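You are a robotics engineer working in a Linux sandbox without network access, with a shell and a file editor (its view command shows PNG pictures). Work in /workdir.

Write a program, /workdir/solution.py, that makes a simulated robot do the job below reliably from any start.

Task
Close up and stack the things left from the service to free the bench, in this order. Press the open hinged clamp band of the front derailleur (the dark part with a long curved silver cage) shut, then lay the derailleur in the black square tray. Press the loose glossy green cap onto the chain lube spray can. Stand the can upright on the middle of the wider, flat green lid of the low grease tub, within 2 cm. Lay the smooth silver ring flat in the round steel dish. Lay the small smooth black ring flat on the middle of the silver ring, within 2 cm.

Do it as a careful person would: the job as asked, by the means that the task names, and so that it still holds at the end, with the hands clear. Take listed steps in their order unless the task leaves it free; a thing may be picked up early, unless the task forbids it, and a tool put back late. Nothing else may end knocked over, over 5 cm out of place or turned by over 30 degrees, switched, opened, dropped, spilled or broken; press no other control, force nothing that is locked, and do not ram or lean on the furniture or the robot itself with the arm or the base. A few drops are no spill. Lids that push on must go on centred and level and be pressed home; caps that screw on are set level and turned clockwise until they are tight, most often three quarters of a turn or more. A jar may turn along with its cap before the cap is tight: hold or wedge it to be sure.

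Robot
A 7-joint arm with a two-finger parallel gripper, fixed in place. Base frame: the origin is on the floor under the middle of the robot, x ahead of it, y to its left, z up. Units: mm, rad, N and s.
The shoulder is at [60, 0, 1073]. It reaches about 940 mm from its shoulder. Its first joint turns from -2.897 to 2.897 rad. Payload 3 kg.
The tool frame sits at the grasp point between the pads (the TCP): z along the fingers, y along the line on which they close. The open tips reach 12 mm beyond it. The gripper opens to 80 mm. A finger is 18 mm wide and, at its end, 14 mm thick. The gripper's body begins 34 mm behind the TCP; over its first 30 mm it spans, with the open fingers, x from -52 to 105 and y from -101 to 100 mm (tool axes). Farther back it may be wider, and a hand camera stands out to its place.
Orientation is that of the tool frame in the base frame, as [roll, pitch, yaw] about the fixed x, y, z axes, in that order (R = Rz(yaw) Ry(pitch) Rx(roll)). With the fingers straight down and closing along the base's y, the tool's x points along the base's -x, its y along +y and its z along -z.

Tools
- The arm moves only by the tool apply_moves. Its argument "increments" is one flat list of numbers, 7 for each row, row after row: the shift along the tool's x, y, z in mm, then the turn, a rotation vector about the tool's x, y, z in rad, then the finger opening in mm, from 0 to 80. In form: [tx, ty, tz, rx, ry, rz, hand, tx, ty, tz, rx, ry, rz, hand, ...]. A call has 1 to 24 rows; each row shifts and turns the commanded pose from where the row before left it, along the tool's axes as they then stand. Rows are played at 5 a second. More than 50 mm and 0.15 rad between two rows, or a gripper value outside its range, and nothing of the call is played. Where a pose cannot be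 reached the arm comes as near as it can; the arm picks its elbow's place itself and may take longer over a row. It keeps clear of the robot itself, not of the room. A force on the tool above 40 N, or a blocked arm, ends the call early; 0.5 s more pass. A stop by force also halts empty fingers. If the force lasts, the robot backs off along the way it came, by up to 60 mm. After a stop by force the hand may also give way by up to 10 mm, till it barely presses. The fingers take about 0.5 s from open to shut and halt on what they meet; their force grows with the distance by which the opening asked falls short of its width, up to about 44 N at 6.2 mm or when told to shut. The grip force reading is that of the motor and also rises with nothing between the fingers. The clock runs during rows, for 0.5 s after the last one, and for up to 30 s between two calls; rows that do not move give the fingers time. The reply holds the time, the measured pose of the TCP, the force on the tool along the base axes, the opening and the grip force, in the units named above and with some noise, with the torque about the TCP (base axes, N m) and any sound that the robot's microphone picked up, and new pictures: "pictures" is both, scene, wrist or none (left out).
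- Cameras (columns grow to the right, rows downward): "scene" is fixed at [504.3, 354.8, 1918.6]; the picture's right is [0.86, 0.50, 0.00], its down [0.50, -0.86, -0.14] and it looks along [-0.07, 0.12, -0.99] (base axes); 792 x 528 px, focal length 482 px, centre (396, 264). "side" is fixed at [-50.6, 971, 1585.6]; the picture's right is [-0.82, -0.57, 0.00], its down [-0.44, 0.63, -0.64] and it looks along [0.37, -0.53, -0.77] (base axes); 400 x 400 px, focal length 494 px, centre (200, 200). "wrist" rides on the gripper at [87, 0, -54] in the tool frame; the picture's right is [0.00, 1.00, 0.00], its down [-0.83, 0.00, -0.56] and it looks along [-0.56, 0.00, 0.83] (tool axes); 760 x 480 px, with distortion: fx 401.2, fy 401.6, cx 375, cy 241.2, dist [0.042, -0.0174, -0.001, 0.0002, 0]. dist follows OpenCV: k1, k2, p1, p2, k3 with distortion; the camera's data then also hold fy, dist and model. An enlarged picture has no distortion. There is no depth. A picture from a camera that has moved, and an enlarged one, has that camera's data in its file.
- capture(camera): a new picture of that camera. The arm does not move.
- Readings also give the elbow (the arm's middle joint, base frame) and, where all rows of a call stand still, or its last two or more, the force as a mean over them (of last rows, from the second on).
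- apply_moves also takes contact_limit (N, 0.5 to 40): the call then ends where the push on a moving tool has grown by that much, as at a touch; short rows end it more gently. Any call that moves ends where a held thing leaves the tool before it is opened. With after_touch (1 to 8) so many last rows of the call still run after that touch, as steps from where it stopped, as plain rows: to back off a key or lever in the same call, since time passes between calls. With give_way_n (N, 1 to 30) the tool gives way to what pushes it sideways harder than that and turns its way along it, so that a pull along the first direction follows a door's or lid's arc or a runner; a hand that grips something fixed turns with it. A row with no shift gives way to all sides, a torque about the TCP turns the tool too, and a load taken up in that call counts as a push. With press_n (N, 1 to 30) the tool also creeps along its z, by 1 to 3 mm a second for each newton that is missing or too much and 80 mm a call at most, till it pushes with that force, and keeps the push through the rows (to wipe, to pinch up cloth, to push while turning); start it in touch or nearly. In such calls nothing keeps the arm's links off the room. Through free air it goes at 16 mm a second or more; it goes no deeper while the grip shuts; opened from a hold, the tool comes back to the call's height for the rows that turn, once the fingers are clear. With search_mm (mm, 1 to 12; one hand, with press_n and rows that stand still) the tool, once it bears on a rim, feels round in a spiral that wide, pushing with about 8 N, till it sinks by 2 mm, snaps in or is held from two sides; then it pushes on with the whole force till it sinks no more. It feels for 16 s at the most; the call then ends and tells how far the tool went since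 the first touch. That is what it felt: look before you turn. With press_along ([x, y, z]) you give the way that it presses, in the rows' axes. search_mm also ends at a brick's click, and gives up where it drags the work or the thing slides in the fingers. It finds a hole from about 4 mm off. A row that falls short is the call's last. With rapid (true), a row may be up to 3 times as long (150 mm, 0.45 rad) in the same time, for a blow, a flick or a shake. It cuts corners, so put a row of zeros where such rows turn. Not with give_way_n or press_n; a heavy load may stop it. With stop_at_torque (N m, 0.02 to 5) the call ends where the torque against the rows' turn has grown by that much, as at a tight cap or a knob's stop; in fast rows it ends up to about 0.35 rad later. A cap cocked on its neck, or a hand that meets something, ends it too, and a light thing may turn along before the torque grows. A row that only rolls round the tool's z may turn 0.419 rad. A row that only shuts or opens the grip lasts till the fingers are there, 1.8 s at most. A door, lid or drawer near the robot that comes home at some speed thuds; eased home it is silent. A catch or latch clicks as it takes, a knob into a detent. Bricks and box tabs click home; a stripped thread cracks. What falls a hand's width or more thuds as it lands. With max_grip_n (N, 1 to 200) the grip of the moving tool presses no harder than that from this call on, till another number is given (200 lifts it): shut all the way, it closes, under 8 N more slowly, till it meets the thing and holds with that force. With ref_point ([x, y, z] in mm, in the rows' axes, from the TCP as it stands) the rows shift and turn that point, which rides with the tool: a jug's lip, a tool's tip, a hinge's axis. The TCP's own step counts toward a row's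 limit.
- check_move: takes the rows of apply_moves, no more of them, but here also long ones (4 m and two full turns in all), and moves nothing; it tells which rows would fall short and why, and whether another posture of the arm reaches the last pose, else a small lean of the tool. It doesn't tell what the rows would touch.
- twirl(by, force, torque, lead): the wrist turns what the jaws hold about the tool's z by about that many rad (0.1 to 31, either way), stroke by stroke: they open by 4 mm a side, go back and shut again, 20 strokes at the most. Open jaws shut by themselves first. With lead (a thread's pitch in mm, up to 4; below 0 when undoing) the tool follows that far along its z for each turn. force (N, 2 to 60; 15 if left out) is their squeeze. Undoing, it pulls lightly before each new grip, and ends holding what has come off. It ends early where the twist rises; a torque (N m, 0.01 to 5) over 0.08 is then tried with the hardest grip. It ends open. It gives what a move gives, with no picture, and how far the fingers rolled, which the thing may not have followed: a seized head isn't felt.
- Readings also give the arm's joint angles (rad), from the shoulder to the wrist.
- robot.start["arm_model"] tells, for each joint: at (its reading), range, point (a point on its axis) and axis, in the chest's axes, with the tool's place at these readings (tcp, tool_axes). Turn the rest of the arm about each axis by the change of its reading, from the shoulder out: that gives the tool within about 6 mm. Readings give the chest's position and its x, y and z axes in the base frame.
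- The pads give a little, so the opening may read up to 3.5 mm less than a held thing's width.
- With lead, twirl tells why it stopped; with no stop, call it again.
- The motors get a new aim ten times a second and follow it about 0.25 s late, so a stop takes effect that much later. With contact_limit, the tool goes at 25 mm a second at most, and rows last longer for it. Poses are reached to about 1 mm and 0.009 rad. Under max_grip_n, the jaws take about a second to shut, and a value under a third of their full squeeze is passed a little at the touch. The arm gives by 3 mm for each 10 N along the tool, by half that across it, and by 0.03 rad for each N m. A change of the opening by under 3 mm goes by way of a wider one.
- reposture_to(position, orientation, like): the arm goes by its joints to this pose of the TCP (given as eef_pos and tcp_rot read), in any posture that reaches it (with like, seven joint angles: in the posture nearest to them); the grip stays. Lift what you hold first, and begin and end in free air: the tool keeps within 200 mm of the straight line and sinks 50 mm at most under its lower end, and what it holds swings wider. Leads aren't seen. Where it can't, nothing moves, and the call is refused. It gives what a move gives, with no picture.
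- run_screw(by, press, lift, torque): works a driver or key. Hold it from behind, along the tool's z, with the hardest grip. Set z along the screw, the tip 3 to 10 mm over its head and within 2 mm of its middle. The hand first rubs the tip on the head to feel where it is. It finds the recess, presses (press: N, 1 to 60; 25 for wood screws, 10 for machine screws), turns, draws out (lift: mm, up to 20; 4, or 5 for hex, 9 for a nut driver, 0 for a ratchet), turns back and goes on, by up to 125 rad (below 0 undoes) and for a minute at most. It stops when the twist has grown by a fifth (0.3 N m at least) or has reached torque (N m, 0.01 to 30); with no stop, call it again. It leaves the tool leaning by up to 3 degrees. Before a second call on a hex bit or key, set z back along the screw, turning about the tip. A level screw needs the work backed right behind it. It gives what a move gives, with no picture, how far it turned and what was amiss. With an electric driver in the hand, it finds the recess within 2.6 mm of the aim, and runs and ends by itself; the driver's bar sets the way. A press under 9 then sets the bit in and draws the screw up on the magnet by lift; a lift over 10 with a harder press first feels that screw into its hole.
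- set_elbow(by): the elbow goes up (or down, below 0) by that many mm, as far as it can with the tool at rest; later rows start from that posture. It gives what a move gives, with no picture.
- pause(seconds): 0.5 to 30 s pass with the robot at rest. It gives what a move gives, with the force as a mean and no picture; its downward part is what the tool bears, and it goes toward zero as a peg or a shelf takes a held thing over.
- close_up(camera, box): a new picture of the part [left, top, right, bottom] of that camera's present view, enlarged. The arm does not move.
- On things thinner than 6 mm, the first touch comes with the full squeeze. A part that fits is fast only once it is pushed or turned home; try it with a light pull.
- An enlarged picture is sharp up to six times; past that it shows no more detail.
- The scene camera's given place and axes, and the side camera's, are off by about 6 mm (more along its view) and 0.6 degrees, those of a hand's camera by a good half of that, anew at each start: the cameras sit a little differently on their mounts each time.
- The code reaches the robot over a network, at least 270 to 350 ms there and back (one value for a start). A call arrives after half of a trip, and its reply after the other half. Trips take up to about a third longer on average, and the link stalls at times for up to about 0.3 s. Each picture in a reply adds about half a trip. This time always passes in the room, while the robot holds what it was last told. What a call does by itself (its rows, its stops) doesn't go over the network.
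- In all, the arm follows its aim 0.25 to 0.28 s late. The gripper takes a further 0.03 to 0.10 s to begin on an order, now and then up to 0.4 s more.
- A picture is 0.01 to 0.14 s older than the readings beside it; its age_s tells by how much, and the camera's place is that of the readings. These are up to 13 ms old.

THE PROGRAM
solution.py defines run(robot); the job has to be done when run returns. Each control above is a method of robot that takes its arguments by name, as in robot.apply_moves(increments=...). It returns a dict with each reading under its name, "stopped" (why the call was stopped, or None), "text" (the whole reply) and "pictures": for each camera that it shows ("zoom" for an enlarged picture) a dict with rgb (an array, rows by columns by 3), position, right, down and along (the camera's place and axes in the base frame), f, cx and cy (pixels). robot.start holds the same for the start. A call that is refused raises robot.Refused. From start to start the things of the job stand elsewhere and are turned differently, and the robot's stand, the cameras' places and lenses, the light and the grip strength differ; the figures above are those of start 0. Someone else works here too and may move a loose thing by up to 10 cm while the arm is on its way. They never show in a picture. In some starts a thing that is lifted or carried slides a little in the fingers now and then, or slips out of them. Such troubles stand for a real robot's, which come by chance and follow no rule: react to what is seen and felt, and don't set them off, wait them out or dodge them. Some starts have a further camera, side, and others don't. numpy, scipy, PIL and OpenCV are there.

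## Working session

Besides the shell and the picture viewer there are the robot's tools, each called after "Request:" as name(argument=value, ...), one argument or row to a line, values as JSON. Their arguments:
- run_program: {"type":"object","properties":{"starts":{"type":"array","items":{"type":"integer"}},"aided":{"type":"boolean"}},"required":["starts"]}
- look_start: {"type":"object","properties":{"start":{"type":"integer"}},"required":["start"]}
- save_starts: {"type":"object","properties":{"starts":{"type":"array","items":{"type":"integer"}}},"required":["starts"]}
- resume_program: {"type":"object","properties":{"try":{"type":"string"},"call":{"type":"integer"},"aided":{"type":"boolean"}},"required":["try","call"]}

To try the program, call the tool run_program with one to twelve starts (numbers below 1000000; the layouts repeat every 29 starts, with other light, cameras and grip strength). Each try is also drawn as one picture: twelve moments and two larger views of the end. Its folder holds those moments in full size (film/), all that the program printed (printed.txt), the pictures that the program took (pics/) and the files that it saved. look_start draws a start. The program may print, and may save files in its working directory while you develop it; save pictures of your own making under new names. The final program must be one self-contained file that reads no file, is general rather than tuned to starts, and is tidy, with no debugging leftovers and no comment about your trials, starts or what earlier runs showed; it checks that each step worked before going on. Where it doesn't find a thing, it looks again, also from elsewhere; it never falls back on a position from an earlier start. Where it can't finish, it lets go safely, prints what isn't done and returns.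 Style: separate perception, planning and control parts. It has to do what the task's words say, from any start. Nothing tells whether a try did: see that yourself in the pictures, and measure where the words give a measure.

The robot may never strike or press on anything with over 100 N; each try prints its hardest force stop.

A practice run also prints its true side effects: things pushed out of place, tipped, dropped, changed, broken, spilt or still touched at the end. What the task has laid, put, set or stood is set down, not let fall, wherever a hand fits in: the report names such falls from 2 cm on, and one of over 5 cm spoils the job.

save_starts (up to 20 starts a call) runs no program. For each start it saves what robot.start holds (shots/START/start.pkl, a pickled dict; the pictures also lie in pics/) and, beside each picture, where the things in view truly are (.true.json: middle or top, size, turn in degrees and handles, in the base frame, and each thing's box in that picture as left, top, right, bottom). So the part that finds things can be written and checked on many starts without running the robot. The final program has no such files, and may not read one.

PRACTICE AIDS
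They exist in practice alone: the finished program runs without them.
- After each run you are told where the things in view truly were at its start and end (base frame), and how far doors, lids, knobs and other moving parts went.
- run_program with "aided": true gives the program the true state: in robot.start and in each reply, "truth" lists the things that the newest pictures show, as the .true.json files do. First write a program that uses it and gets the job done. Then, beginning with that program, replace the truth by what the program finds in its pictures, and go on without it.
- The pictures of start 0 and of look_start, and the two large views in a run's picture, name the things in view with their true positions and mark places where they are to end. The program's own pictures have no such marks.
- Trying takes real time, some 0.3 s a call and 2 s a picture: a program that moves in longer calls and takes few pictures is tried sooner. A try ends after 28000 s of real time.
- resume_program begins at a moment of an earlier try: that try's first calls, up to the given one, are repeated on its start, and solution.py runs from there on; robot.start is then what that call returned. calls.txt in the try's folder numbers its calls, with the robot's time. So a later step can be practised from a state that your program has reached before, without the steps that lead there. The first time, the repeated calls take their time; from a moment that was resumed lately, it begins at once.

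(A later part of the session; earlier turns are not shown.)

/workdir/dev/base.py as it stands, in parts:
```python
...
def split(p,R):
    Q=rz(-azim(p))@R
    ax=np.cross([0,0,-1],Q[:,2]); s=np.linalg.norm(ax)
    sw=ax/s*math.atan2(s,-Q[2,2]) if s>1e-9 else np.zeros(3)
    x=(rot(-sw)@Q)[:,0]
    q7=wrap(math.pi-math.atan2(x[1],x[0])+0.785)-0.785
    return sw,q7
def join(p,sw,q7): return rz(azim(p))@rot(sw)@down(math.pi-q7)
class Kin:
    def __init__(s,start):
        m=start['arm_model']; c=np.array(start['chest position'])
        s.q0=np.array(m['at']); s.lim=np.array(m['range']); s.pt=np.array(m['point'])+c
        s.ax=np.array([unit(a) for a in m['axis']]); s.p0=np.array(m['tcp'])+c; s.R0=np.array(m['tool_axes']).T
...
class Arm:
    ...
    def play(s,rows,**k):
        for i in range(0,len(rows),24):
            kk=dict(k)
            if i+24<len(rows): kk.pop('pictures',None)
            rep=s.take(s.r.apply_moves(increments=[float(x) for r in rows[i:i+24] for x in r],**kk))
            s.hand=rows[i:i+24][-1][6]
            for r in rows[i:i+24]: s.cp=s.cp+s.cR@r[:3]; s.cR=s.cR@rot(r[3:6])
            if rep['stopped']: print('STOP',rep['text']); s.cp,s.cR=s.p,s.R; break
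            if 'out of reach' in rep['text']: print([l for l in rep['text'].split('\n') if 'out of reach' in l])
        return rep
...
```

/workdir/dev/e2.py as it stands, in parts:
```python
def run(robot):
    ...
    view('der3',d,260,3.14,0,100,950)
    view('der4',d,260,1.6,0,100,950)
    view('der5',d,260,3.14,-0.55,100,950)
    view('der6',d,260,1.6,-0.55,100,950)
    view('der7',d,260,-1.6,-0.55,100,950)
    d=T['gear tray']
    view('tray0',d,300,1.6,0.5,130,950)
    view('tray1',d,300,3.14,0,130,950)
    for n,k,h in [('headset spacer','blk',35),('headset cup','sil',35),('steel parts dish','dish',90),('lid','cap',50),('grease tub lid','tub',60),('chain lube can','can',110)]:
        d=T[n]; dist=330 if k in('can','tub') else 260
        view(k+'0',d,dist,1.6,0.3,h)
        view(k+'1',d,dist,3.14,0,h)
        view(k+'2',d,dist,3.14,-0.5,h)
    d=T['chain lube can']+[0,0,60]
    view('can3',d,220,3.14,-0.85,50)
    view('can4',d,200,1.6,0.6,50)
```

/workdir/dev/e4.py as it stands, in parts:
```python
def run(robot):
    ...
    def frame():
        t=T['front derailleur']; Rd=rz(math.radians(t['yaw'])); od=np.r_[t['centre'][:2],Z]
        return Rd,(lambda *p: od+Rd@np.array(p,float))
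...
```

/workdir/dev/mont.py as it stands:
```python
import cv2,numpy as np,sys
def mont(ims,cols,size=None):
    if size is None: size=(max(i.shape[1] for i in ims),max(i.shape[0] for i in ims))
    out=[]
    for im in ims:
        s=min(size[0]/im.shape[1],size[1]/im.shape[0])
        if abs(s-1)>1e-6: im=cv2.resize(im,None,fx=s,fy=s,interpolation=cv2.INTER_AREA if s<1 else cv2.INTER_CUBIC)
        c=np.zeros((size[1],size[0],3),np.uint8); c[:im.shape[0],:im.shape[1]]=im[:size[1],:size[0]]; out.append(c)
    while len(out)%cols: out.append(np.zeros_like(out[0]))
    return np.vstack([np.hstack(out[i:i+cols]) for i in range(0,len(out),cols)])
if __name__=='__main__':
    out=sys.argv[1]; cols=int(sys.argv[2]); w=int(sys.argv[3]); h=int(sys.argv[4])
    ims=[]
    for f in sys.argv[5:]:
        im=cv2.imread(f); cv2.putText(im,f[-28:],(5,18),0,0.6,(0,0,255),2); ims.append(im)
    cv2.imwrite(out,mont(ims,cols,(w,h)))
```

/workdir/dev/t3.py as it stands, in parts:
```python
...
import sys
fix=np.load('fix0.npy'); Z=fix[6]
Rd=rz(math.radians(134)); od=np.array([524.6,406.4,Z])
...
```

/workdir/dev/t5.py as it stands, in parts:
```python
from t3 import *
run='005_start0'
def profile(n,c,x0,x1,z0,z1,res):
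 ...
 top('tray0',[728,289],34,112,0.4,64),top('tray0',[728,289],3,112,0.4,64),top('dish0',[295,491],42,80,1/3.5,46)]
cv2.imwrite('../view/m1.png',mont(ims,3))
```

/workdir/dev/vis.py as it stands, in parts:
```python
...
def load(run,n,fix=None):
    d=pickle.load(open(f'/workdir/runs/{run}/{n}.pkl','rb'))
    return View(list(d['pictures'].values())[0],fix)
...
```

View /workdir/view/m1.png

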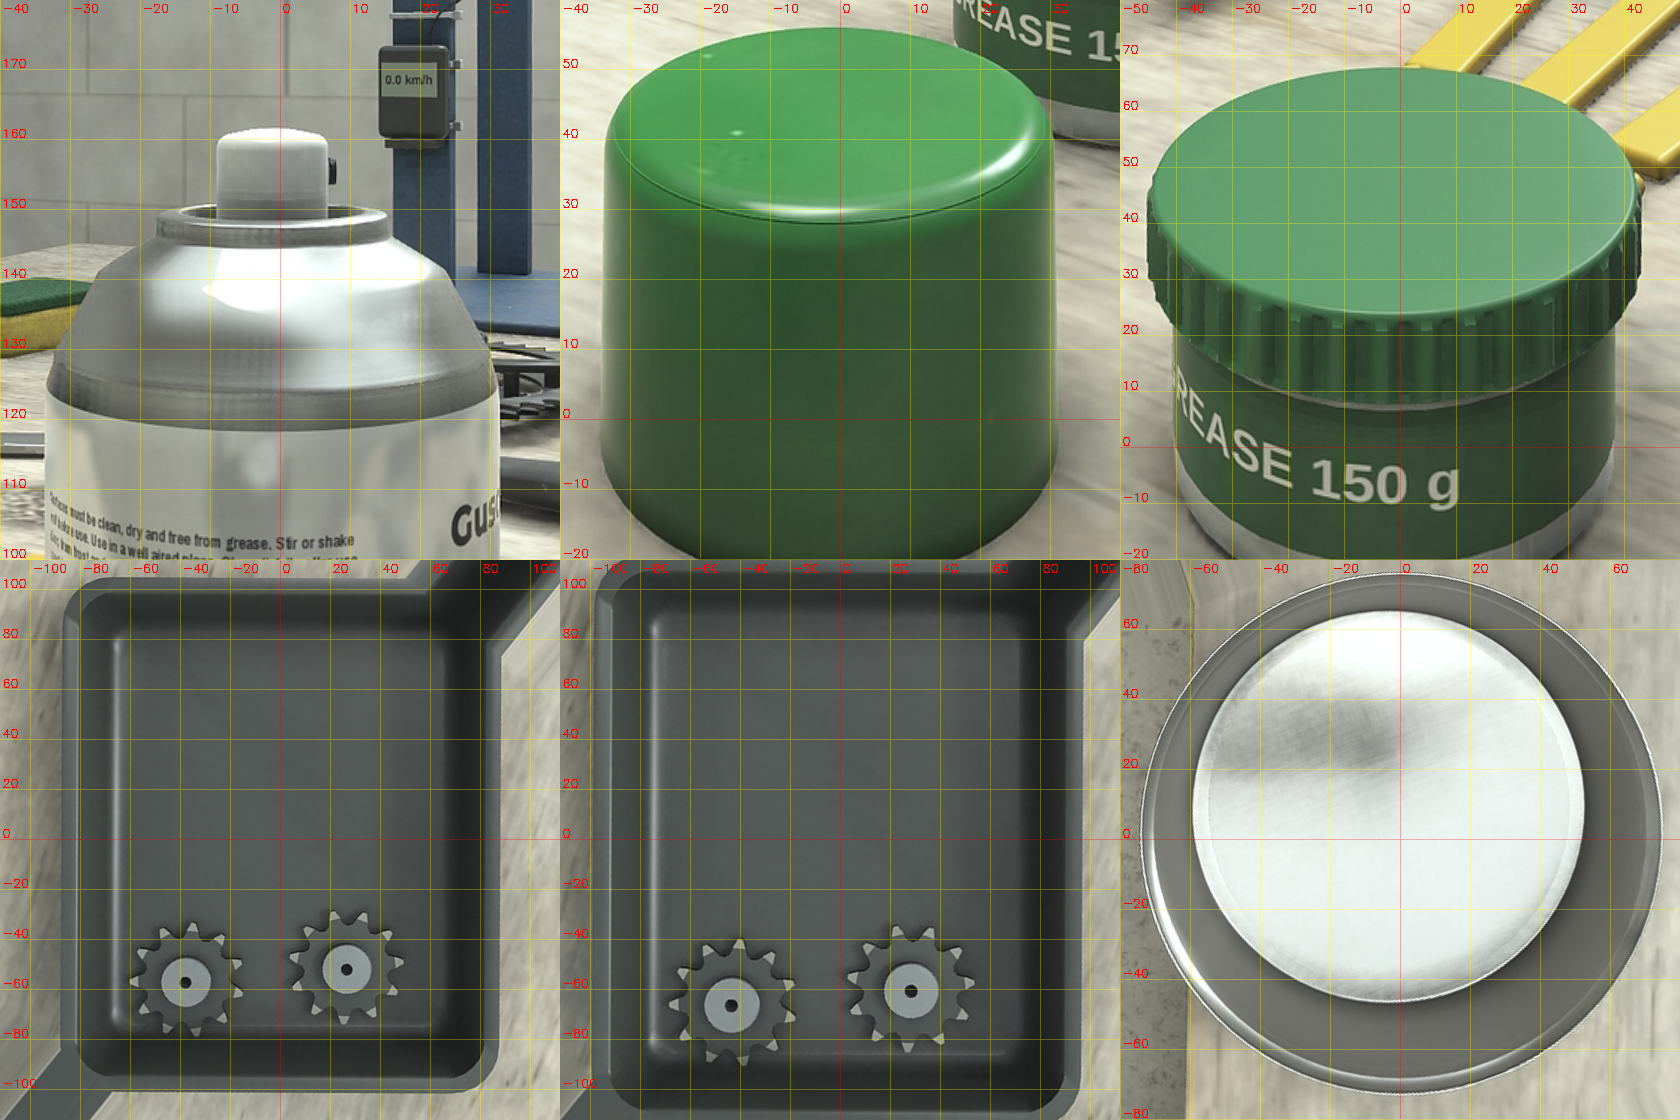

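```bash
cd /workdir; mkdir -p src; cat > src/p0_geometry.py <<'E'
"""Clear a bicycle repair bench: derailleur, spray can with its cap, and two rings.

The file has five parts: geometry, perception, planning, control and the job itself.
Lengths are in mm, angles in rad and forces in N; poses are in the robot's base frame.
"""
import math

import cv2
import numpy as np
from scipy import fft, ndimage
from scipy.optimize import least_squares
from scipy.spatial.transform import Rotation

# ======================================================================================
# Geometry
# ======================================================================================

UP = np.array([0.0, 0.0, 1.0])


def unit(v):
    v = np.asarray(v, float)
    return v / np.linalg.norm(v)


def rot(vector):
    return cv2.Rodrigues(np.asarray(vector, float))[0]


def rotvec(matrix):
    return Rotation.from_matrix(matrix).as_rotvec()


def about_z(angle):
    return rot([0.0, 0.0, angle])


def heading(angle):
    return np.array([math.cos(angle), math.sin(angle), 0.0])


def wrap(angle):
    return (angle + math.pi) % (2 * math.pi) - math.pi


def swing(a, b):
    """The smallest rotation that takes the unit vector a to b, as a rotation vector."""
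    axis = np.cross(a, b)
    sine = np.linalg.norm(axis)
    if sine < 1e-9:
        return np.zeros(3) if np.dot(a, b) > 0 else math.pi * unit(np.cross(a, [0.6, 0.8, 0.0]))
    return axis / sine * math.atan2(sine, np.dot(a, b))


def circle(radius, z, count):
    a = np.arange(count) * 2 * math.pi / count
    return np.column_stack([radius * np.cos(a), radius * np.sin(a), np.full(count, float(z))])


def lattice(*axes):
    return np.stack(np.meshgrid(*axes, indexing="ij"), -1).reshape(-1, len(axes)).astype(float)


def flat_distance(a, b):
    return math.hypot(a[0] - b[0], a[1] - b[1])


class Pose:
    """A rigid placement: position p and rotation matrix R."""

    def __init__(self, p=(0.0, 0.0, 0.0), R=None):
        self.p = np.array(p, float)
        self.R = np.eye(3) if R is None else np.array(R, float)

    def __matmul__(self, other):
        return Pose(self.p + self.R @ other.p, self.R @ other.R)

    def inverse(self):
        return Pose(-self.R.T @ self.p, self.R.T)

    def world(self, points):
        return np.asarray(points, float) @ self.R.T + self.p

    def local(self, points):
        return (np.asarray(points, float) - self.p) @ self.R

    def shifted(self, by):
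        return Pose(self.p + by, self.R)

    def raised(self, by):
        return self.shifted(UP * by)

    def at_height(self, z):
        return self.raised(z - self.p[2])

    def turned(self, vector, centre):
        turn = rot(vector)
        return Pose(centre + turn @ (self.p - centre), turn @ self.R)

    def gap(self, other):
        """Distance and angle to another pose."""
        return np.linalg.norm(self.p - other.p), np.linalg.norm(rotvec(self.R.T @ other.R))

    @property
    def axis(self):
        return self.R[:, 2]

    @property
    def tilt(self):
        return math.acos(np.clip(self.R[2, 2], -1, 1))

    @property
    def yaw(self):
        return math.atan2(self.R[1, 0], self.R[0, 0])


E
cat > dev/lib.py <<'E'
import glob,json,pickle,sys,time
_src=''.join(open(f).read() for f in sorted(glob.glob('/workdir/src/p*.py')))
open('/tmp/sol_cat.py','w').write(_src)
exec(compile(_src,'/tmp/sol_cat.py','exec'))
from mont import mont
def pic(path):
    d=json.load(open(path+'.json')); d['rgb']=np.ascontiguousarray(cv2.imread(path+'.png')[:,:,::-1]); return d
def pkl(run,n):
    return list(pickle.load(open(f'/workdir/runs/{run}/{n}.pkl','rb'))['pictures'].values())[0]
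def draw(view,items,crop=None,size=None):
    im=np.ascontiguousarray(view.rgb[:,:,::-1]).copy(); k=1
    allp=[]
    for shape,pose in items:
        P,_=shape.edges(pose.local(view.pose.p)); allp.append(view.project(pose.world(P)))
    o=np.zeros(2)
    if crop and allp:
        a=np.vstack(allp); c=(a.min(0)+a.max(0))/2; h=max((a.max(0)-a.min(0)).max()*crop/2,20); o=c-h; k=size/(2*h)
        im=cv2.warpAffine(im,np.array([[k,0,-o[0]*k],[0,k,-o[1]*k]]),(size,size),flags=cv2.INTER_CUBIC)
    for uv in allp:
        for u,v in (uv-o)*k:
            if abs(u)<1e4 and abs(v)<1e4: cv2.circle(im,(int(round(u*16)),int(round(v*16))),12,(0,0,255),-1,cv2.LINE_AA,4)
    return im
E
cat > src/p1_perception.py <<'E'
# ======================================================================================
# Perception: cameras, the shapes of the things, and finding those shapes in pictures
# ======================================================================================


class View:
    """One picture and its camera; mount is a measured correction of the camera's pose."""

    def __init__(self, picture, mount=None):
        self.rgb = picture["rgb"]
        self.height, self.width = self.rgb.shape[:2]
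        axes = np.column_stack([picture["right"], picture["down"], picture["along"]])
        self.given = Pose(picture["position"], Rotation.from_matrix(axes).as_matrix())
        self.pose = self.given @ (mount or Pose())
        self.focal = np.array([picture["f"], picture.get("fy", picture["f"])])
        self.centre = np.array([picture["cx"], picture["cy"]]) - 0.5
        self.distortion = picture.get("dist")
        self.usable = np.zeros((self.height, self.width), np.float32)
        self.usable[3:-3, 3:-3] = 1
        self.tone = np.log(self.rgb.astype(np.float32) + 15)
        self._slopes = None

    def project(self, points):
        c = self.pose.local(points)
        n = c[..., :2] / np.maximum(c[..., 2:], 1.0)
        if self.distortion is not None:
            k1, k2, p1, p2 = self.distortion[:4]
            x, y = n[..., 0], n[..., 1]
            r = np.minimum(x * x + y * y, 2.0)
            gain = 1 + k1 * r + k2 * r * r
            n = np.stack([x * gain + 2 * p1 * x * y + p2 * (r + 2 * x * x),
                          y * gain + 2 * p2 * x * y + p1 * (r + 2 * y * y)], -1)
        return n * self.focal + self.centre

    def on_plane(self, pixels, z):
        n = (np.asarray(pixels, float).reshape(-1, 2) - self.centre) / self.focal
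        if self.distortion is not None:
            n = cv2.undistortPoints(n[:, None], np.eye(3), np.array(self.distortion, float))[:, 0]
        rays = np.column_stack([n, np.ones(len(n))]) @ self.pose.R.T
        return self.pose.p + rays * ((z - self.pose.p[2]) / np.minimum(rays[:, 2:], -1e-3))

    def mm_per_pixel(self, points):
        return np.maximum(self.pose.local(points)[..., 2], 1.0) / self.focal[0]

    @staticmethod
    def sample(image, pixels):
        grid = np.clip(pixels, -9, 9000).astype(np.float32)
        grid = grid if grid.ndim == 3 else grid[:, None]
        values = cv2.remap(image, grid, None, cv2.INTER_LINEAR)
        return values.reshape(pixels.shape[:-1] + image.shape[2:])

    def sees(self, pixels):
        return self.sample(self.usable, pixels) > 0.99

    def hide(self, points, margin=4):
        """Leave out the part of the picture that the hull of these points covers."""
        points = points[self.pose.local(points)[:, 2] > 8]
        if len(points) > 2:
            hull = cv2.convexHull(np.clip(self.project(points), -4000, 4000).astype(np.int32))
            cv2.fillConvexPoly(self.usable, hull, 0)
            cv2.polylines(self.usable, [hull], True, 0, 2 * margin)

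    def colours(self, points):
        """The colours at those of the points that are in view."""
        pixels = self.project(points)
        return self.sample(self.rgb, pixels)[self.sees(pixels)].astype(float) + 1

    @property
    def slopes(self):
        if self._slopes is None:
            self._slopes = tone_slopes(self.tone, 0.8)
        return self._slopes

    def from_above(self, corner, cells, step):
        """The picture laid flat on a level plane: its tones, and where they are usable."""
        grid = lattice(np.arange(cells[0]), np.arange(cells[1]), [0]) * step + corner
        pixels = self.project(grid).reshape(cells[0], cells[1], 2)
        shrink = step / float(np.median(self.mm_per_pixel(grid[::97])))
        tone = cv2.GaussianBlur(self.tone, (0, 0), 0.4 * shrink) if shrink > 1.2 else self.tone
        return self.sample(tone, pixels), self.sees(pixels)


def tone_slopes(tone, sigma):
    """Slopes of the three colour tones along the columns and along the rows."""
    smooth = cv2.GaussianBlur(tone, (0, 0), sigma)
    return cv2.Scharr(smooth, -1, 1, 0, scale=1 / 32), cv2.Scharr(smooth, -1, 0, 1, scale=1 / 32)


# ---------------------------------------------------------------------------- shapes


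def trace(corners, spacing, closed=True):
    """Points and tangents along a polyline."""
    corners = np.asarray(corners, float)
    if closed:
        corners = np.vstack([corners, corners[:1]])
    steps = np.diff(corners, axis=0)
    ends = np.cumsum(np.linalg.norm(steps, axis=1))
    along = np.arange(spacing / 2, ends[-1], spacing)
    side = np.searchsorted(ends, along)
    tangents = steps[side] / np.linalg.norm(steps[side], axis=1, keepdims=True)
    return corners[side + 1] - tangents * (ends[side] - along)[:, None], tangents


def level(corners, z):
    return np.column_stack([np.asarray(corners, float), np.full(len(corners), float(z))])


def oval(x, y, short, long, degrees, z):
    return Pose([x, y, z], about_z(math.radians(degrees))).world(circle(0.5, 0, 24) * [short, long, 1])


def rounded_box(half_x, half_y, radius, z):
    arc = circle(radius, 0, 24)
    return np.vstack([arc[np.arange(6 * k, 6 * k + 7) % 24] + [sx * (half_x - radius), sy * (half_y - radius), z]
                      for k, (sx, sy) in enumerate([(1, 1), (-1, 1), (-1, -1), (1, -1)])])


def joined(traces):
    return np.vstack([t[0] for t in traces]), np.vstack([t[1] for t in traces])


class Turned:
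    """A round thing: its section as (radius, height) corners, with the origin under its foot.

    rims are the circles that show as edges, walls the stretches whose outline shows, and
    marks the circles that are looked for from above.
    """

    def __init__(self, name, section, rims, walls, marks, looks_right):
        self.name, self.rims, self.walls, self.looks_right = name, rims, walls, looks_right
        self.radius, self.height = np.max(section, axis=0)
        self.turns, self.step = [0.0], min(1.6, self.radius / 14)
        self.marks = [(z, trace(circle(r, 0, 72), 0.7), 1.0) for r, z in marks]
        self.hull = np.vstack([circle(r, z, 20) for r, z in section if r > 0])
        solid = np.zeros((int(self.height * 4) + 17, int(self.radius * 4) + 17), np.uint8)
        cv2.fillPoly(solid, [np.round(np.array(section) * 4 + 8).astype(np.int32)], 1)
        self._solid = solid > 0

    def blocks(self, points, eye, start=1.5):
        """Which of the points (own frame) the thing's own body hides from the eye."""
        rays = eye - points
        rays /= np.linalg.norm(rays, axis=1, keepdims=True)
        along = np.arange(start, math.hypot(2 * self.radius, self.height), 1.0)
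        q = points[:, None] + rays[:, None] * along[None, :, None]
        row = np.clip(q[..., 2] * 4 + 8.5, 0, self._solid.shape[0] - 1).astype(int)
        column = np.clip(np.hypot(q[..., 0], q[..., 1]) * 4 + 8.5, 0, self._solid.shape[1] - 1).astype(int)
        return self._solid[row, column].sum(1) > 1

    def edges(self, eye):
        """Points and tangents (own frame) of the edges that show from the eye."""
        points, tangents = joined([trace(circle(r, z, 72), 1.2 + r / 25) for r, z in self.rims])
        outward = points * [1, 1, 0] / np.hypot(points[:, :1], points[:, 1:2])
        hidden = self.blocks(points + 0.5 * outward, eye) & self.blocks(points - 0.5 * outward, eye)
        traces = [(points[~hidden], tangents[~hidden])]
        away, bearing = math.hypot(eye[0], eye[1]), math.atan2(eye[1], eye[0])
        for r0, z0, r1, z1 in self.walls:
            cosine = (r0 + (r1 - r0) * (eye[2] - z0) / (z1 - z0)) / max(away, 1e-6)
            for side in (-1, 1) if abs(cosine) < 0.95 else ():
                out = heading(bearing + side * math.acos(cosine))
                line, along = trace([out * r0 + UP * z0, out * r1 + UP * z1], 2.0, closed=False)
                hidden = self.blocks(line + out, eye)
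                traces.append((line[~hidden], along[~hidden]))
        return joined(traces)


class Outlined:
    """A thing known by lines on it; marks are the level ones that are looked for from above."""

    def __init__(self, name, lines, marks, hull, turns, step, looks_right):
        self.name, self.hull, self.turns, self.step = name, np.array(hull, float), turns, step
        self.looks_right = looks_right
        self._edges = joined(lines)
        self.marks = marks
        self.radius = np.hypot(self.hull[:, 0], self.hull[:, 1]).max()
        self.height = self.hull[:, 2].max()

    def edges(self, eye):
        return self._edges


def brightness(view, pose, points):
    colours = view.colours(pose.world(points))
    return colours.mean(1) if len(colours) > 3 else np.full(1, np.nan)


def is_green(colours):
    return (colours[..., 1] > 1.16 * colours[..., 0] + 3) & (colours[..., 1] > 1.06 * colours[..., 2] + 2)


def green_share(view, pose, points):
    colours = view.colours(pose.world(points))
    return is_green(colours).mean() if len(colours) > 3 else np.nan


def disc(radius, z):
    return np.vstack([circle(radius * k / 4, z, 10 * k) for k in range(1, 5)])


def looks_black_ring(view, pose):
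    band = np.median(brightness(view, pose, circle(15.9, 10, 40)))
    hole = np.median(brightness(view, pose, disc(7, 5)))
    around = np.percentile(brightness(view, pose, circle(23.5, 5, 40)), 35)
    return band < 0.8 * around and band < 0.95 * hole


def looks_silver_ring(view, pose):
    band = brightness(view, pose, circle(18.5, 12, 40))
    around = np.median(brightness(view, pose, circle(31, 6, 40)))
    return np.percentile(band, 20) > 0.5 * around and not green_share(view, pose, circle(18.5, 12, 40)) > 0.3


def looks_dish(view, pose):
    return np.median(brightness(view, pose, disc(50, 5))) > 0.8 * np.median(brightness(view, pose, circle(88, 20, 60)))


def looks_cap(view, pose):
    return green_share(view, pose, disc(24, 30)) > 0.55


def looks_tub(view, pose):
    return green_share(view, pose, circle(38, 49, 60)) > 0.8


def looks_can(view, pose):
    nozzle = np.median(brightness(view, pose, disc(6, 161)))
    return nozzle > 70 and not green_share(view, pose, disc(24, 142)) > 0.4


def looks_capped_can(view, pose):
    return green_share(view, pose, disc(24, 160)) > 0.55


def looks_tray(view, pose):
    inside = np.median(brightness(view, pose, lattice(np.arange(-70, 71, 14), np.arange(-84, 85, 14), [25])))
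    return inside < 0.75 * np.median(brightness(view, pose, trace(rounded_box(108, 124, 20, 25), 8)[0]))


def looks_derailleur(view, pose):
    return np.median(brightness(view, pose, lattice([-6, 0, 6, 12], np.arange(-42, 25, 5), [12]))) < 170


def ring_shape(name, inner, outer, height, looks_right):
    section = [(inner, 0), (outer, 0), (outer, height), (inner, height)]
    top = [(inner, height), (outer, height)]
    return Turned(name, section, top + [(outer, 0)], [(outer, 0, outer, height)], top, looks_right)


BLACK_RING = ring_shape("black ring", 14.4, 17.4, 10.0, looks_black_ring)
SILVER_RING = ring_shape("silver ring", 14.5, 22.5, 12.0, looks_silver_ring)
DISH = Turned("steel dish", [(0, 0), (62, 0), (74, 41.5), (71, 41.5), (61, 5), (0, 5)],
              [(74, 41.5), (61, 5)], [], [(74, 41.5), (61, 5)], looks_dish)
CAP = Turned("green cap", [(0, 0), (32.8, 0), (32.0, 42), (28.5, 45.5), (0, 45.5)],
             [(32.8, 0), (31.7, 42.5)], [(32.8, 0, 32.0, 42)], [(31.7, 43)], looks_cap)
TUB = Turned("grease tub", [(0, 0), (39, 0), (39, 35), (43, 35), (43, 47.5), (42, 49), (0, 49)],
             [(42.3, 48.6), (39, 0)], [(39, 0, 39, 35)], [(42.5, 48.5)], looks_tub)
CAN = Turned("spray can", [(0, 0), (32.6, 0), (32.6, 125), (24, 141), (16.5, 146), (16.5, 149.5), (8, 149.5),
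                           (8, 161.5), (0, 161.5)],
             [(32.6, 0), (32.6, 123), (16.5, 149.5), (13, 149.5), (7.6, 161)], [(32.6, 3, 32.6, 123)],
             [(32.6, 2), (32.6, 124), (16.5, 149.5), (13, 149.5), (7.8, 161)], looks_can)
CAP_SEAT = 130.3
CAPPED_CAN = Turned("capped spray can", [(0, 0), (32.6, 0), (32.6, 172.3), (28.5, 175.8), (0, 175.8)],
                    [(32.6, 0), (32.8, CAP_SEAT), (31.7, 172.8)], [(32.6, 3, 32.6, 123), (32.8, CAP_SEAT, 32, 172)],
                    [(31.7, 173), (32.6, 2)], looks_capped_can)

TRAY_FLOOR, TRAY_RIM, TRAY_INSIDE = 3.5, 34.0, (73.0, 88.0)
TRAY = Outlined("black tray",
                [trace(rounded_box(87.5, 102.8, 13, TRAY_RIM), 4), trace(rounded_box(81.7, 97, 13, TRAY_RIM), 8)],
                [(TRAY_RIM, trace(rounded_box(87.5, 102.8, 13, 0), 1.5), 1.0)],
                np.vstack([rounded_box(88, 103, 13, TRAY_RIM), rounded_box(76, 91, 10, 0)]),
                np.radians(np.arange(0, 180, 3)), 2.5, looks_tray)

# The derailleur's frame: z up from its foot, x along the clamp's hinge towards the cage.
HINGE = np.array([-27.0, -22.7, 17.0])
BAND_RADIUS, BAND_WIDTH, BAND_OPEN = 17.2, 16.0, math.radians(100)
CAGE_TOP = [(-1.4, -85.5), (-4.9, -78.9), (18.6, -65.5), (21.5, -57.5), (34.9, -37.5), (45.2, -13.1), (49.9, 13.2),
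            (47.2, 31.4), (37.7, 44.3), (40.4, 52.0), (51.8, 53.2), (65.2, 48.9), (69.1, 42.2), (66.0, 8.0),
            (56.9, -27.5), (40.5, -56.0), (19.8, -74.9)]
CAGE_HOLES = [(51.3, 43.0, 6.1, 21.9, 77), (56.6, 19.4, 8.0, 20.6, 4), (54.1, -6.2, 6.6, 6.6, 0),
              (50.3, -23.9, 6.7, 6.7, 0), (37.9, -45.8, 9.8, 24.8, 144)]
CAGE_LOW = [(-16.2, -92.0), (-20.2, -84.8), (3.8, -70.7), (6.3, -62.4), (19.5, -41.5), (29.5, -15.0), (34.3, 11.0),
            (31.8, 27.0), (22.3, 40.0), (25.0, 48.5)]
FOOT = [(-12.5, -30), (-9, -43), (-3, -50.5), (4, -52.2), (11, -50), (17, -42), (22, -30), (26, -10), (26, 5),
        (22, 18), (16, 29), (8, 34), (0, 34)]
CABLE_ARM = [(34, 52), (31, 62), (29.5, 75), (30.5, 88), (34.5, 102), (38, 114), (38, 126)]


def derailleur_shape():
    cage = [level(CAGE_TOP, 51.7)] + [oval(*hole, 51.7) for hole in CAGE_HOLES]
    screws = [oval(-3, y, 7, 7, 0, 37) for y in (11.5, 27)]
    low = trace(level(CAGE_LOW, 36), 2.0, closed=False)
    foot = trace(level(FOOT, 7), 2.0, closed=False)
    lines = [trace(loop, 1.5) for loop in cage + screws + [oval(4.7, -9.5, 15, 15, 0, 7)]] + [low, foot]
    marks = [(51.7, joined([trace(loop, 1.0) for loop in cage]), 3.0), (36, low, 1.0), (7, foot, 0.5)]
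    clamp = lattice([-35, -19], [-25, 22], [0, 35])
    hull = np.vstack([level(CAGE_TOP, 52), level(CAGE_LOW, 34), level(FOOT, 0), level(CABLE_ARM, 34), clamp])
    return Outlined("derailleur", lines, marks, hull, np.radians(np.arange(0, 360, 3)), 1.5, looks_derailleur)


DERAILLEUR = derailleur_shape()


# ---------------------------------------------------------------------------- fitting


def edge_profiles(view, points, tangents, offsets):
    """Edge strength across the projected edges, at offsets in mm, for the points in view."""
    pixels = view.project(points)
    along = view.project(points + 0.3 * tangents) - pixels
    scale = view.mm_per_pixel(points)
    length = np.linalg.norm(along, axis=1)
    keep = view.sees(pixels) & (length * scale > 0.05)
    if not keep.any():
        return keep, None, None, None, None
    pixels, scale, along = pixels[keep], scale[keep], along[keep] / length[keep, None]
    normals = along[:, ::-1] * [1, -1]
    spots = pixels[:, None] + normals[:, None] * (offsets[None, :] / scale[:, None])[..., None]
    gx, gy = (view.sample(slope, spots) for slope in view.slopes)
    across = np.linalg.norm(gx * normals[:, None, :1] + gy * normals[:, None, 1:], axis=2)
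    askew = np.linalg.norm(gx * along[:, None, :1] + gy * along[:, None, 1:], axis=2)
    return keep, pixels, normals, scale, np.maximum(across - 1.5 * askew, 0) * view.sees(spots)


def saturated(strength):
    return strength ** 2 / (strength ** 2 + 0.025 ** 2)


def support(view, points, tangents, slack=0.5):
    """How well the picture bears out these edges (0 to 1), and the share of them in view."""
    slack = max(slack, 0.7 * float(np.median(view.mm_per_pixel(points))))
    keep, _, _, _, strength = edge_profiles(view, points, tangents, np.linspace(-slack, slack, 5))
    return (float(saturated(strength.max(1)).mean()) if keep.any() else 0.0), float(keep.mean())


def shape_support(view, shape, pose):
    points, tangents = shape.edges(pose.local(view.pose.p))
    return support(view, pose.world(points), tangents @ pose.R.T)


def edge_matches(view, shape, pose, reach):
    """For the shape's edge points, the nearest clear edge of the picture within reach."""
    points, tangents = shape.edges(pose.local(view.pose.p))
    reach = max(reach, 1.5 * float(view.mm_per_pixel(pose.world(points.mean(0)))))
    offsets = np.linspace(-reach, reach, 31)
    keep, pixels, normals, scale, strength = edge_profiles(view, pose.world(points), tangents @ pose.R.T, offsets)
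    if keep.sum() < 8:
        return None
    before, at, after = strength[:, :-2], strength[:, 1:-1], strength[:, 2:]
    merit = ((at > before) & (at >= after)) * np.sqrt(at) * saturated(at) * np.exp(-(offsets[1:-1] / reach) ** 2)
    rows, best = np.arange(len(at)), merit.argmax(1)
    before, at, after = before[rows, best], at[rows, best], after[rows, best]
    fraction = np.clip(0.5 * (after - before) / np.maximum(2 * at - before - after, 1e-9), -0.5, 0.5)
    shift = (offsets[1:-1][best] + fraction * (offsets[1] - offsets[0])) / scale
    weight = np.sqrt(saturated(at)) * (merit[rows, best] > 0) * scale
    return view, points[keep], pixels + normals * shift[:, None], normals * weight[:, None]


def fit_shape(views, shape, pose, free=False, reaches=(3.0, 1.5, 0.8)):
    """Move the shape onto the pictures' edges: on its support, or freely in space."""
    moves = [0, 1, 2, 3, 4, 5] if free else [0, 1, 5]
    if isinstance(shape, Turned) and not free and abs(pose.axis[2]) > 0.9:
        moves = [0, 1]
    for reach in reaches:
        matches = [m for m in (edge_matches(view, shape, pose, reach) for view in views) if m]
        if not matches:
            break
        middle = pose.world([0, 0, shape.height / 2])

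        def moved(x):
            change = np.zeros(6)
            change[moves] = x
            return pose.turned(change[3:] / 40, middle).shifted(change[:3])

        def misfit(x):
            trial = moved(x)
            terms = [((view.project(trial.world(points)) - pixels) * normals).sum(1)
                     for view, points, pixels, normals in matches]
            return np.concatenate(terms + [0.03 * x])

        pose = moved(least_squares(misfit, np.zeros(len(moves)), loss="cauchy", f_scale=reach / 4, max_nfev=25).x)
    return pose


class Sighting:
    """Where a shape was seen, how well its edges matched, and how much of it was in view."""

    def __init__(self, view, shape, pose):
        self.pose = pose
        self.match, self.share = shape_support(view, shape, pose)


def direction_field(view, corner, cells, step):
    """Edges of the picture laid flat, as complex numbers at twice their normal's angle."""
    tone, usable = view.from_above(corner, cells, step)
    along_y, along_x = tone_slopes(tone, 0.9)
    doubled = ((along_x + 1j * along_y) ** 2).sum(2)
    usable = cv2.erode(usable.astype(np.uint8), np.ones((5, 5)))
    return (doubled / (np.abs(doubled) + 0.035 ** 2) * usable).astype(np.complex64)


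def search_upright(view, shape, low, high, base, count=4):
    """The likeliest upright poses of the shape on a support at height base, within a box."""
    step = shape.step
    pad = shape.radius + 4 * step
    corner = np.array([low[0] - pad, low[1] - pad, base])
    cells = [fft.next_fast_len(int((high[k] - low[k] + 2 * pad) / step)) for k in (0, 1)]
    fields = {z: fft.fft2(direction_field(view, corner + UP * z, cells, step)) for z in {m[0] for m in shape.marks}}
    total = sum(weight for _, _, weight in shape.marks)
    best, best_turn = np.full(cells, -1.0, np.float32), np.zeros(cells, np.float32)
    for turn in shape.turns:
        R, product = about_z(turn), 0
        for z, (points, tangents), weight in shape.marks:
            cell = np.round(points @ R.T / step).astype(int)
            t = tangents @ R.T
            stencil = np.zeros(cells, np.complex64)
            np.add.at(stencil, (cell[:, 0], cell[:, 1]), -(t[:, 0] + 1j * t[:, 1]) ** 2 * weight / total / len(t))
            product = product + fields[z] * np.conj(fft.fft2(stencil))
        score = fft.ifft2(product).real
        best_turn[score > best] = turn
        best = np.maximum(best, score)
    edge = int(pad / step)
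    inner = np.zeros(cells, bool)
    inner[edge:-edge, edge:-edge] = True
    peaks = np.argwhere(inner & (best > 0.2) & (best == ndimage.maximum_filter(best, int(14 / step))))
    found = []
    for i, j in sorted(peaks, key=lambda cell: -best[cell[0], cell[1]])[:60]:
        pose = Pose(corner + [i * step, j * step, 0], about_z(best_turn[i, j]))
        if shape.looks_right(view, pose):
            sighting = Sighting(view, shape, fit_shape([view], shape, pose))
            sighting.score = float(best[i, j])
            found.append(sighting)
            if len(found) == count:
                break
    return sorted(found, key=lambda s: -s.match - s.score)


E
cat > dev/t6.py <<'E'
from lib import *
fix=np.load('fix0.npy'); Z=fix[6]; M=Pose(fix[:3],rot(fix[3:6]))
run='005_start0'
ims=[]
for shape,names,p,yaw in [(BLACK_RING,'blk0 blk1',(405,384),0),(SILVER_RING,'sil0 sil1 sil2',(462,552),0),(DISH,'dish0 dish1 dish2',(295,491),0),(CAP,'cap0 cap1 cap2',(156,636),0),(TUB,'tub0 tub1 tub2',(237,746),0),(CAN,'can0 can1 can2 can3 can4',(312,670),0),(TRAY,'tray0 tray1',(728,289),64),(DERAILLEUR,'der0 der1 der2 der3 der4 der7',(524.6,406.4),134)]:
    vs=[View(pkl(run,n),M) for n in names.split()]
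    pose=Pose([*p,Z],about_z(math.radians(yaw)))
    f=fit_shape(vs,shape,pose); print(shape.name,f.p.round(2),round(math.degrees(f.yaw),2))
    for v in vs:
        g=fit_shape([v],shape,pose); print('    ',(g.p-f.p).round(2),np.round(shape_support(v,shape,g),2))
    for v in vs[:3] if shape is not DERAILLEUR else vs[1:5]: ims.append(draw(v,[(shape,f)],1.15,300))
    if isinstance(shape,Turned):
        for r,z in shape.rims:
            c=Turned('',[(0,0),(1,0),(1,1)],[(r,z)],[],[],None); c.blocks=shape.blocks
            x=np.array([r,z,0.,0.])
            for reach in (4,2,1,.6):
                c.rims=[(x[0],x[1])]
                if shape is DISH: c.blocks=lambda p,e: np.zeros(len(p),bool)
                ms=[m for m in (edge_matches(v,c,f.shifted([x[2],x[3],0]),reach) for v in vs) if m]
                def res(y): return np.concatenate([((v.project(f.world(P*[y[0]/x[0],y[0]/x[0],0]+[y[2],y[3],y[1]]))-u)*n).sum(1) for v,P,u,n in ms]+[y[2:]*(0.01 if shape is DISH else 30)])
                x=least_squares(res,x,loss='soft_l1',f_scale=reach/6).x
            print('   rim',(r,z),x.round(2),np.median(np.abs(res(x))).round(2))
cv2.imwrite('../view/m1.png',mont(ims,6))
E
cd dev; python3 t6.py
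```

```text
black ring [403.88 384.87 759.54] 0.0
     [-0.12  0.11  0.  ] [0.95 1.  ]
     [ 0.27 -0.28  0.  ] [0.94 1.  ]
   rim (14.4, 10.0) [14.51  9.7   0.   -0.  ] 0.09
   rim (17.4, 10.0) [17.3   9.57  0.    0.  ] 0.13
   rim (17.4, 0) [17.41  0.17  0.   -0.  ] 0.15
silver ring [461.64 552.34 759.54] 0.0
     [0.03 0.14 0.  ] [0.98 1.  ]
     [ 0.05 -0.08  0.  ] [0.96 1.  ]
     [-0.67 -0.49  0.  ] [0.91 1.  ]
   rim (14.5, 12.0) [14.54 11.69  0.    0.05] 0.1
   rim (22.5, 12.0) [21.95 11.69  0.    0.06] 0.08/tmp/sol_cat.py:459: RuntimeWarning: Mean of empty slice.
  reach = max(reach, 1.5 * float(view.mm_per_pixel(pose.world(points.mean(0)))))
numpy/_core/_methods.py:136: RuntimeWarning: invalid value encountered in divide
  ret = um.true_divide(
Traceback (most recent call last):
  File "/workdir/dev/t6.py", line 19, in <module>
    ms=[m for m in (edge_matches(v,c,f.shifted([x[2],x[3],0]),reach) for v in vs) if m]
                   ^^^^^^^^^^^^^^^^^^^^^^^^^^^^^^^^^^^^^^^^^^^^^^^^^^^^^^^^^^^^^^
  File "/workdir/dev/t6.py", line 19, in <genexpr>
    ms=[m for m in (edge_matches(v,c,f.shifted([x[2],x[3],0]),reach) for v in vs) if m]
                    ~~~~~~~~~~~~^^^^^^^^^^^^^^^^^^^^^^^^^^^^^^^^^^^^
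  File "/tmp/sol_cat.py", line 461, in edge_matches
    keep, pixels, normals, scale, strength = edge_profiles(view, pose.world(points), tangents @ pose.R.T, offsets)
                                             ~~~~~~~~~~~~~^^^^^^^^^^^^^^^^^^^^^^^^^^^^^^^^^^^^^^^^^^^^^^^^^^^^^^^^
  File "/tmp/sol_cat.py", line 428, in edge_profiles
    keep = view.sees(pixels) & (length * scale > 0.05)
           ~~~~~~~~~^^^^^^^^
  File "/tmp/sol_cat.py", line 169, in sees
    return self.sample(self.usable, pixels) > 0.99
           ~~~~~~~~~~~^^^^^^^^^^^^^^^^^^^^^
  File "/tmp/sol_cat.py", line 165, in sample
    values = cv2.remap(image, grid, None, cv2.INTER_LINEAR)
cv2.error: OpenCV(4.12.0) /io/opencv/modules/imgproc/src/imgwarp.cpp:1703: error: (-215:Assertion failed) !_map1.empty() in function 'remap'
```

View /workdir/view/m1.png

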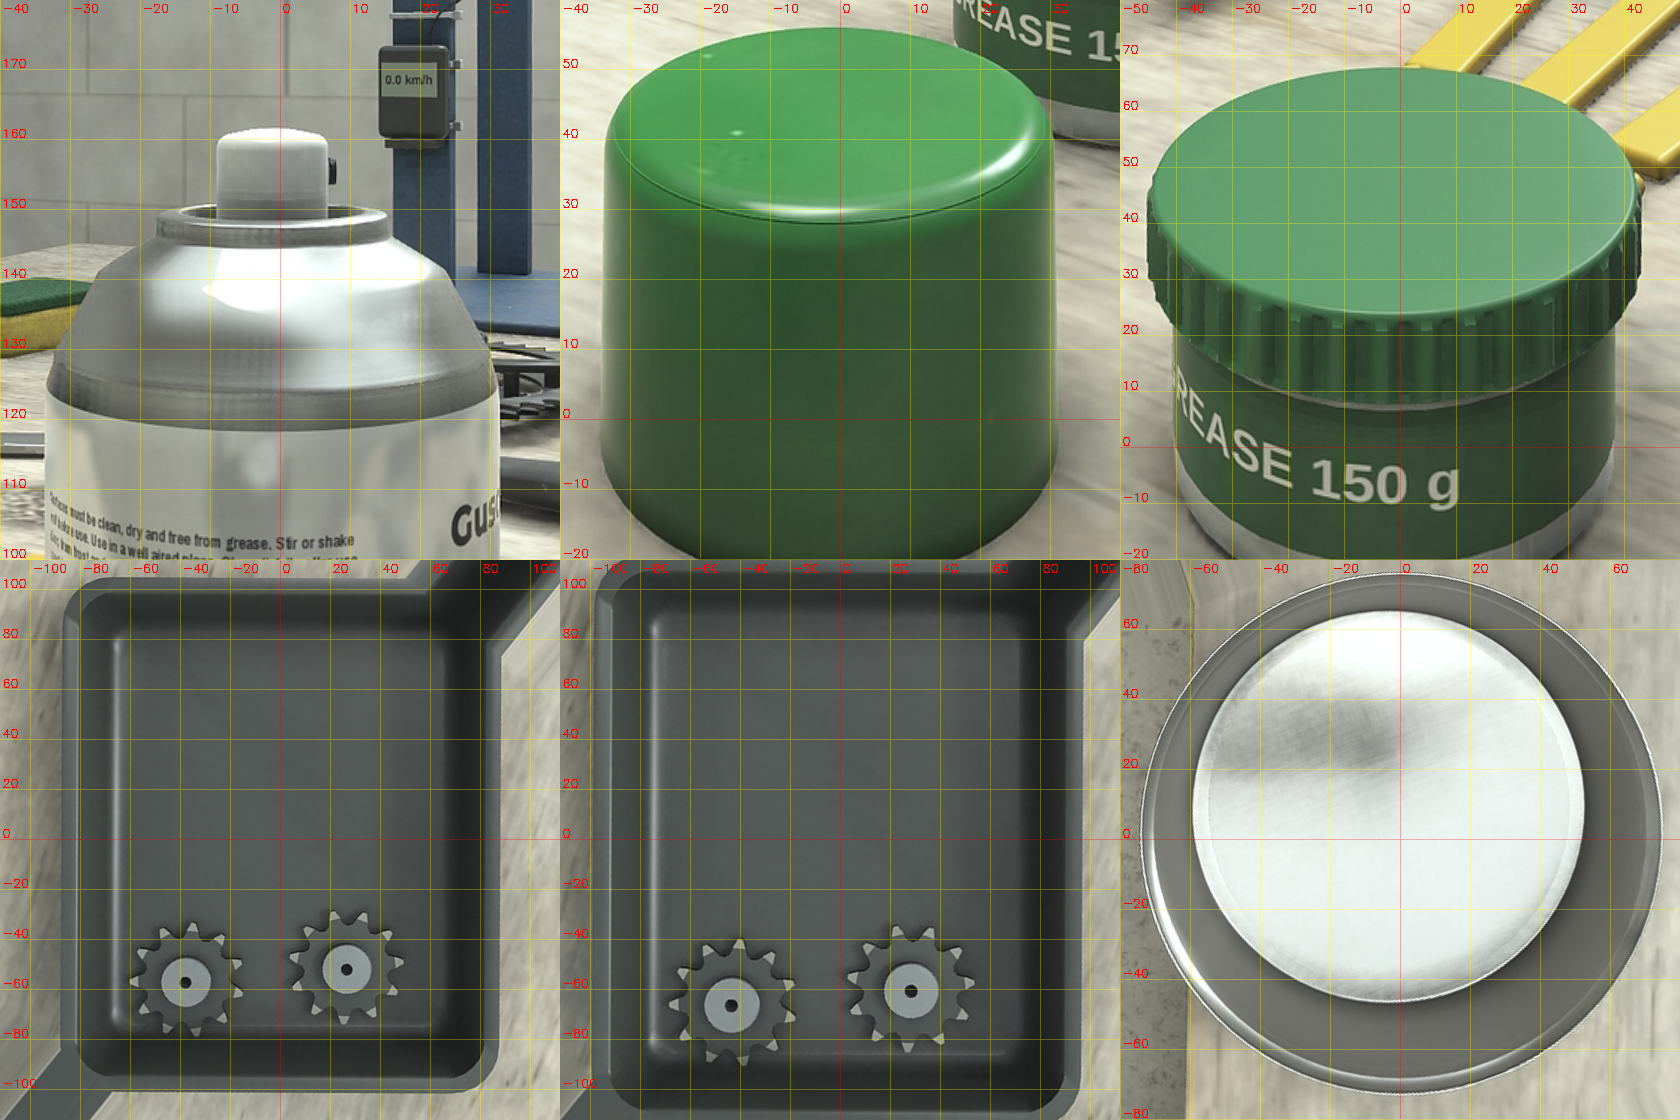

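```bash
cd /workdir; python3 - <<'E'
s=open('src/p1_perception.py').read()
s=s.replace("""    points, tangents = shape.edges(pose.local(view.pose.p))
    reach = max(""","""    points, tangents = shape.edges(pose.local(view.pose.p))
    if len(points) < 8:
        return None
    reach = max(""")
open('src/p1_perception.py','w').write(s)
E
cd dev; sed -i 's/^                def res(y)/                if not ms: break\n                def res(y)/; s/print(.   rim.,(r,z),x.round(2),np.median(np.abs(res(x))).round(2))/print("   rim",(r,z),x.round(2),ms and np.median(np.abs(res(x))).round(2))/' t6.py; python3 t6.py | tail -n +13
```

```text
   rim (22.5, 0) [21.9  -0.88 -0.    0.  ] 0.11
steel dish [294.05 491.93 759.54] 0.0
     [0.44 0.44 0.  ] [0.7 1. ]
     [-0.4  -0.33  0.  ] [0.82 1.  ]
     [-0.11 -0.22  0.  ] [0.81 1.  ]
   rim (74, 41.5) [74.28 41.64  0.15  0.31] 0.11
   rim (61, 5) [62.04  3.45 -0.74  0.59] 0.08
green cap [154.59 637.39 759.54] 0.0
     [-0.19 -0.14  0.  ] [0.93 1.  ]
     [0.13 0.26 0.  ] [0.86 1.  ]
     [-0.12 -0.37  0.  ] [0.85 1.  ]
   rim (32.8, 0) [32.44 -0.75  0.    0.  ] 0.07
   rim (31.7, 42.5) [3.094e+01 4.354e+01 4.000e-02 0.000e+00] 0.11
grease tub [236.21 746.94 759.54] 0.0
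     [ 0.33 -0.08  0.  ] [0.95 1.  ]
     [0.01 0.31 0.  ] [0.95 1.  ]
     [-0.07  0.03  0.  ] [0.95 0.97]
   rim (42.3, 48.6) [42.58 48.65  0.   -0.  ] 0.13
   rim (39, 0) [38.94  1.59 -0.   -0.  ] 0.11
spray can [311.07 670.24 759.54] 0.0
     [0.61 0.07 0.  ] [0.97 1.  ]
     [0.33 0.02 0.  ] [0.75 1.  ]
     [-0.07 -0.22  0.  ] [0.8 1. ]
     [0.59 2.31 0.  ] [0.74 0.53]
     [-0.29  0.11  0.  ] [0.81 1.  ]
   rim (32.6, 0) [32.76 -0.13 -0.    0.  ] 0.12
   rim (32.6, 123) [ 3.1850e+01  1.2592e+02 -0.0000e+00  1.2000e-01] 0.1
   rim (16.5, 149.5) [ 16.12 149.2   -0.     0.24] 0.12
   rim (13, 149.5) [ 1.3100e+01  1.4966e+02 -0.0000e+00  2.0000e-02] 0.14
   rim (7.6, 161) [  7.82 159.67  -0.     0.  ] 0.11
black tray [726.58 289.67 759.54] 63.76
     [0.12 0.33 0.  ] [0.96 0.88]
     [ 0.02 -0.07  0.  ] [0.92 0.98]
derailleur [524.63 406.39 759.54] 133.95
     [-0.01 -0.05  0.  ] [0.94 1.  ]
     [-0.   -0.15  0.  ] [0.82 1.  ]
     [0.18 0.02 0.  ] [0.82 1.  ]
     [0.03 0.23 0.  ] [0.87 1.  ]
     [-0.25  0.17  0.  ] [0.83 1.  ]
     [ 0.88 -0.34  0.  ] [0.71 1.  ]
```

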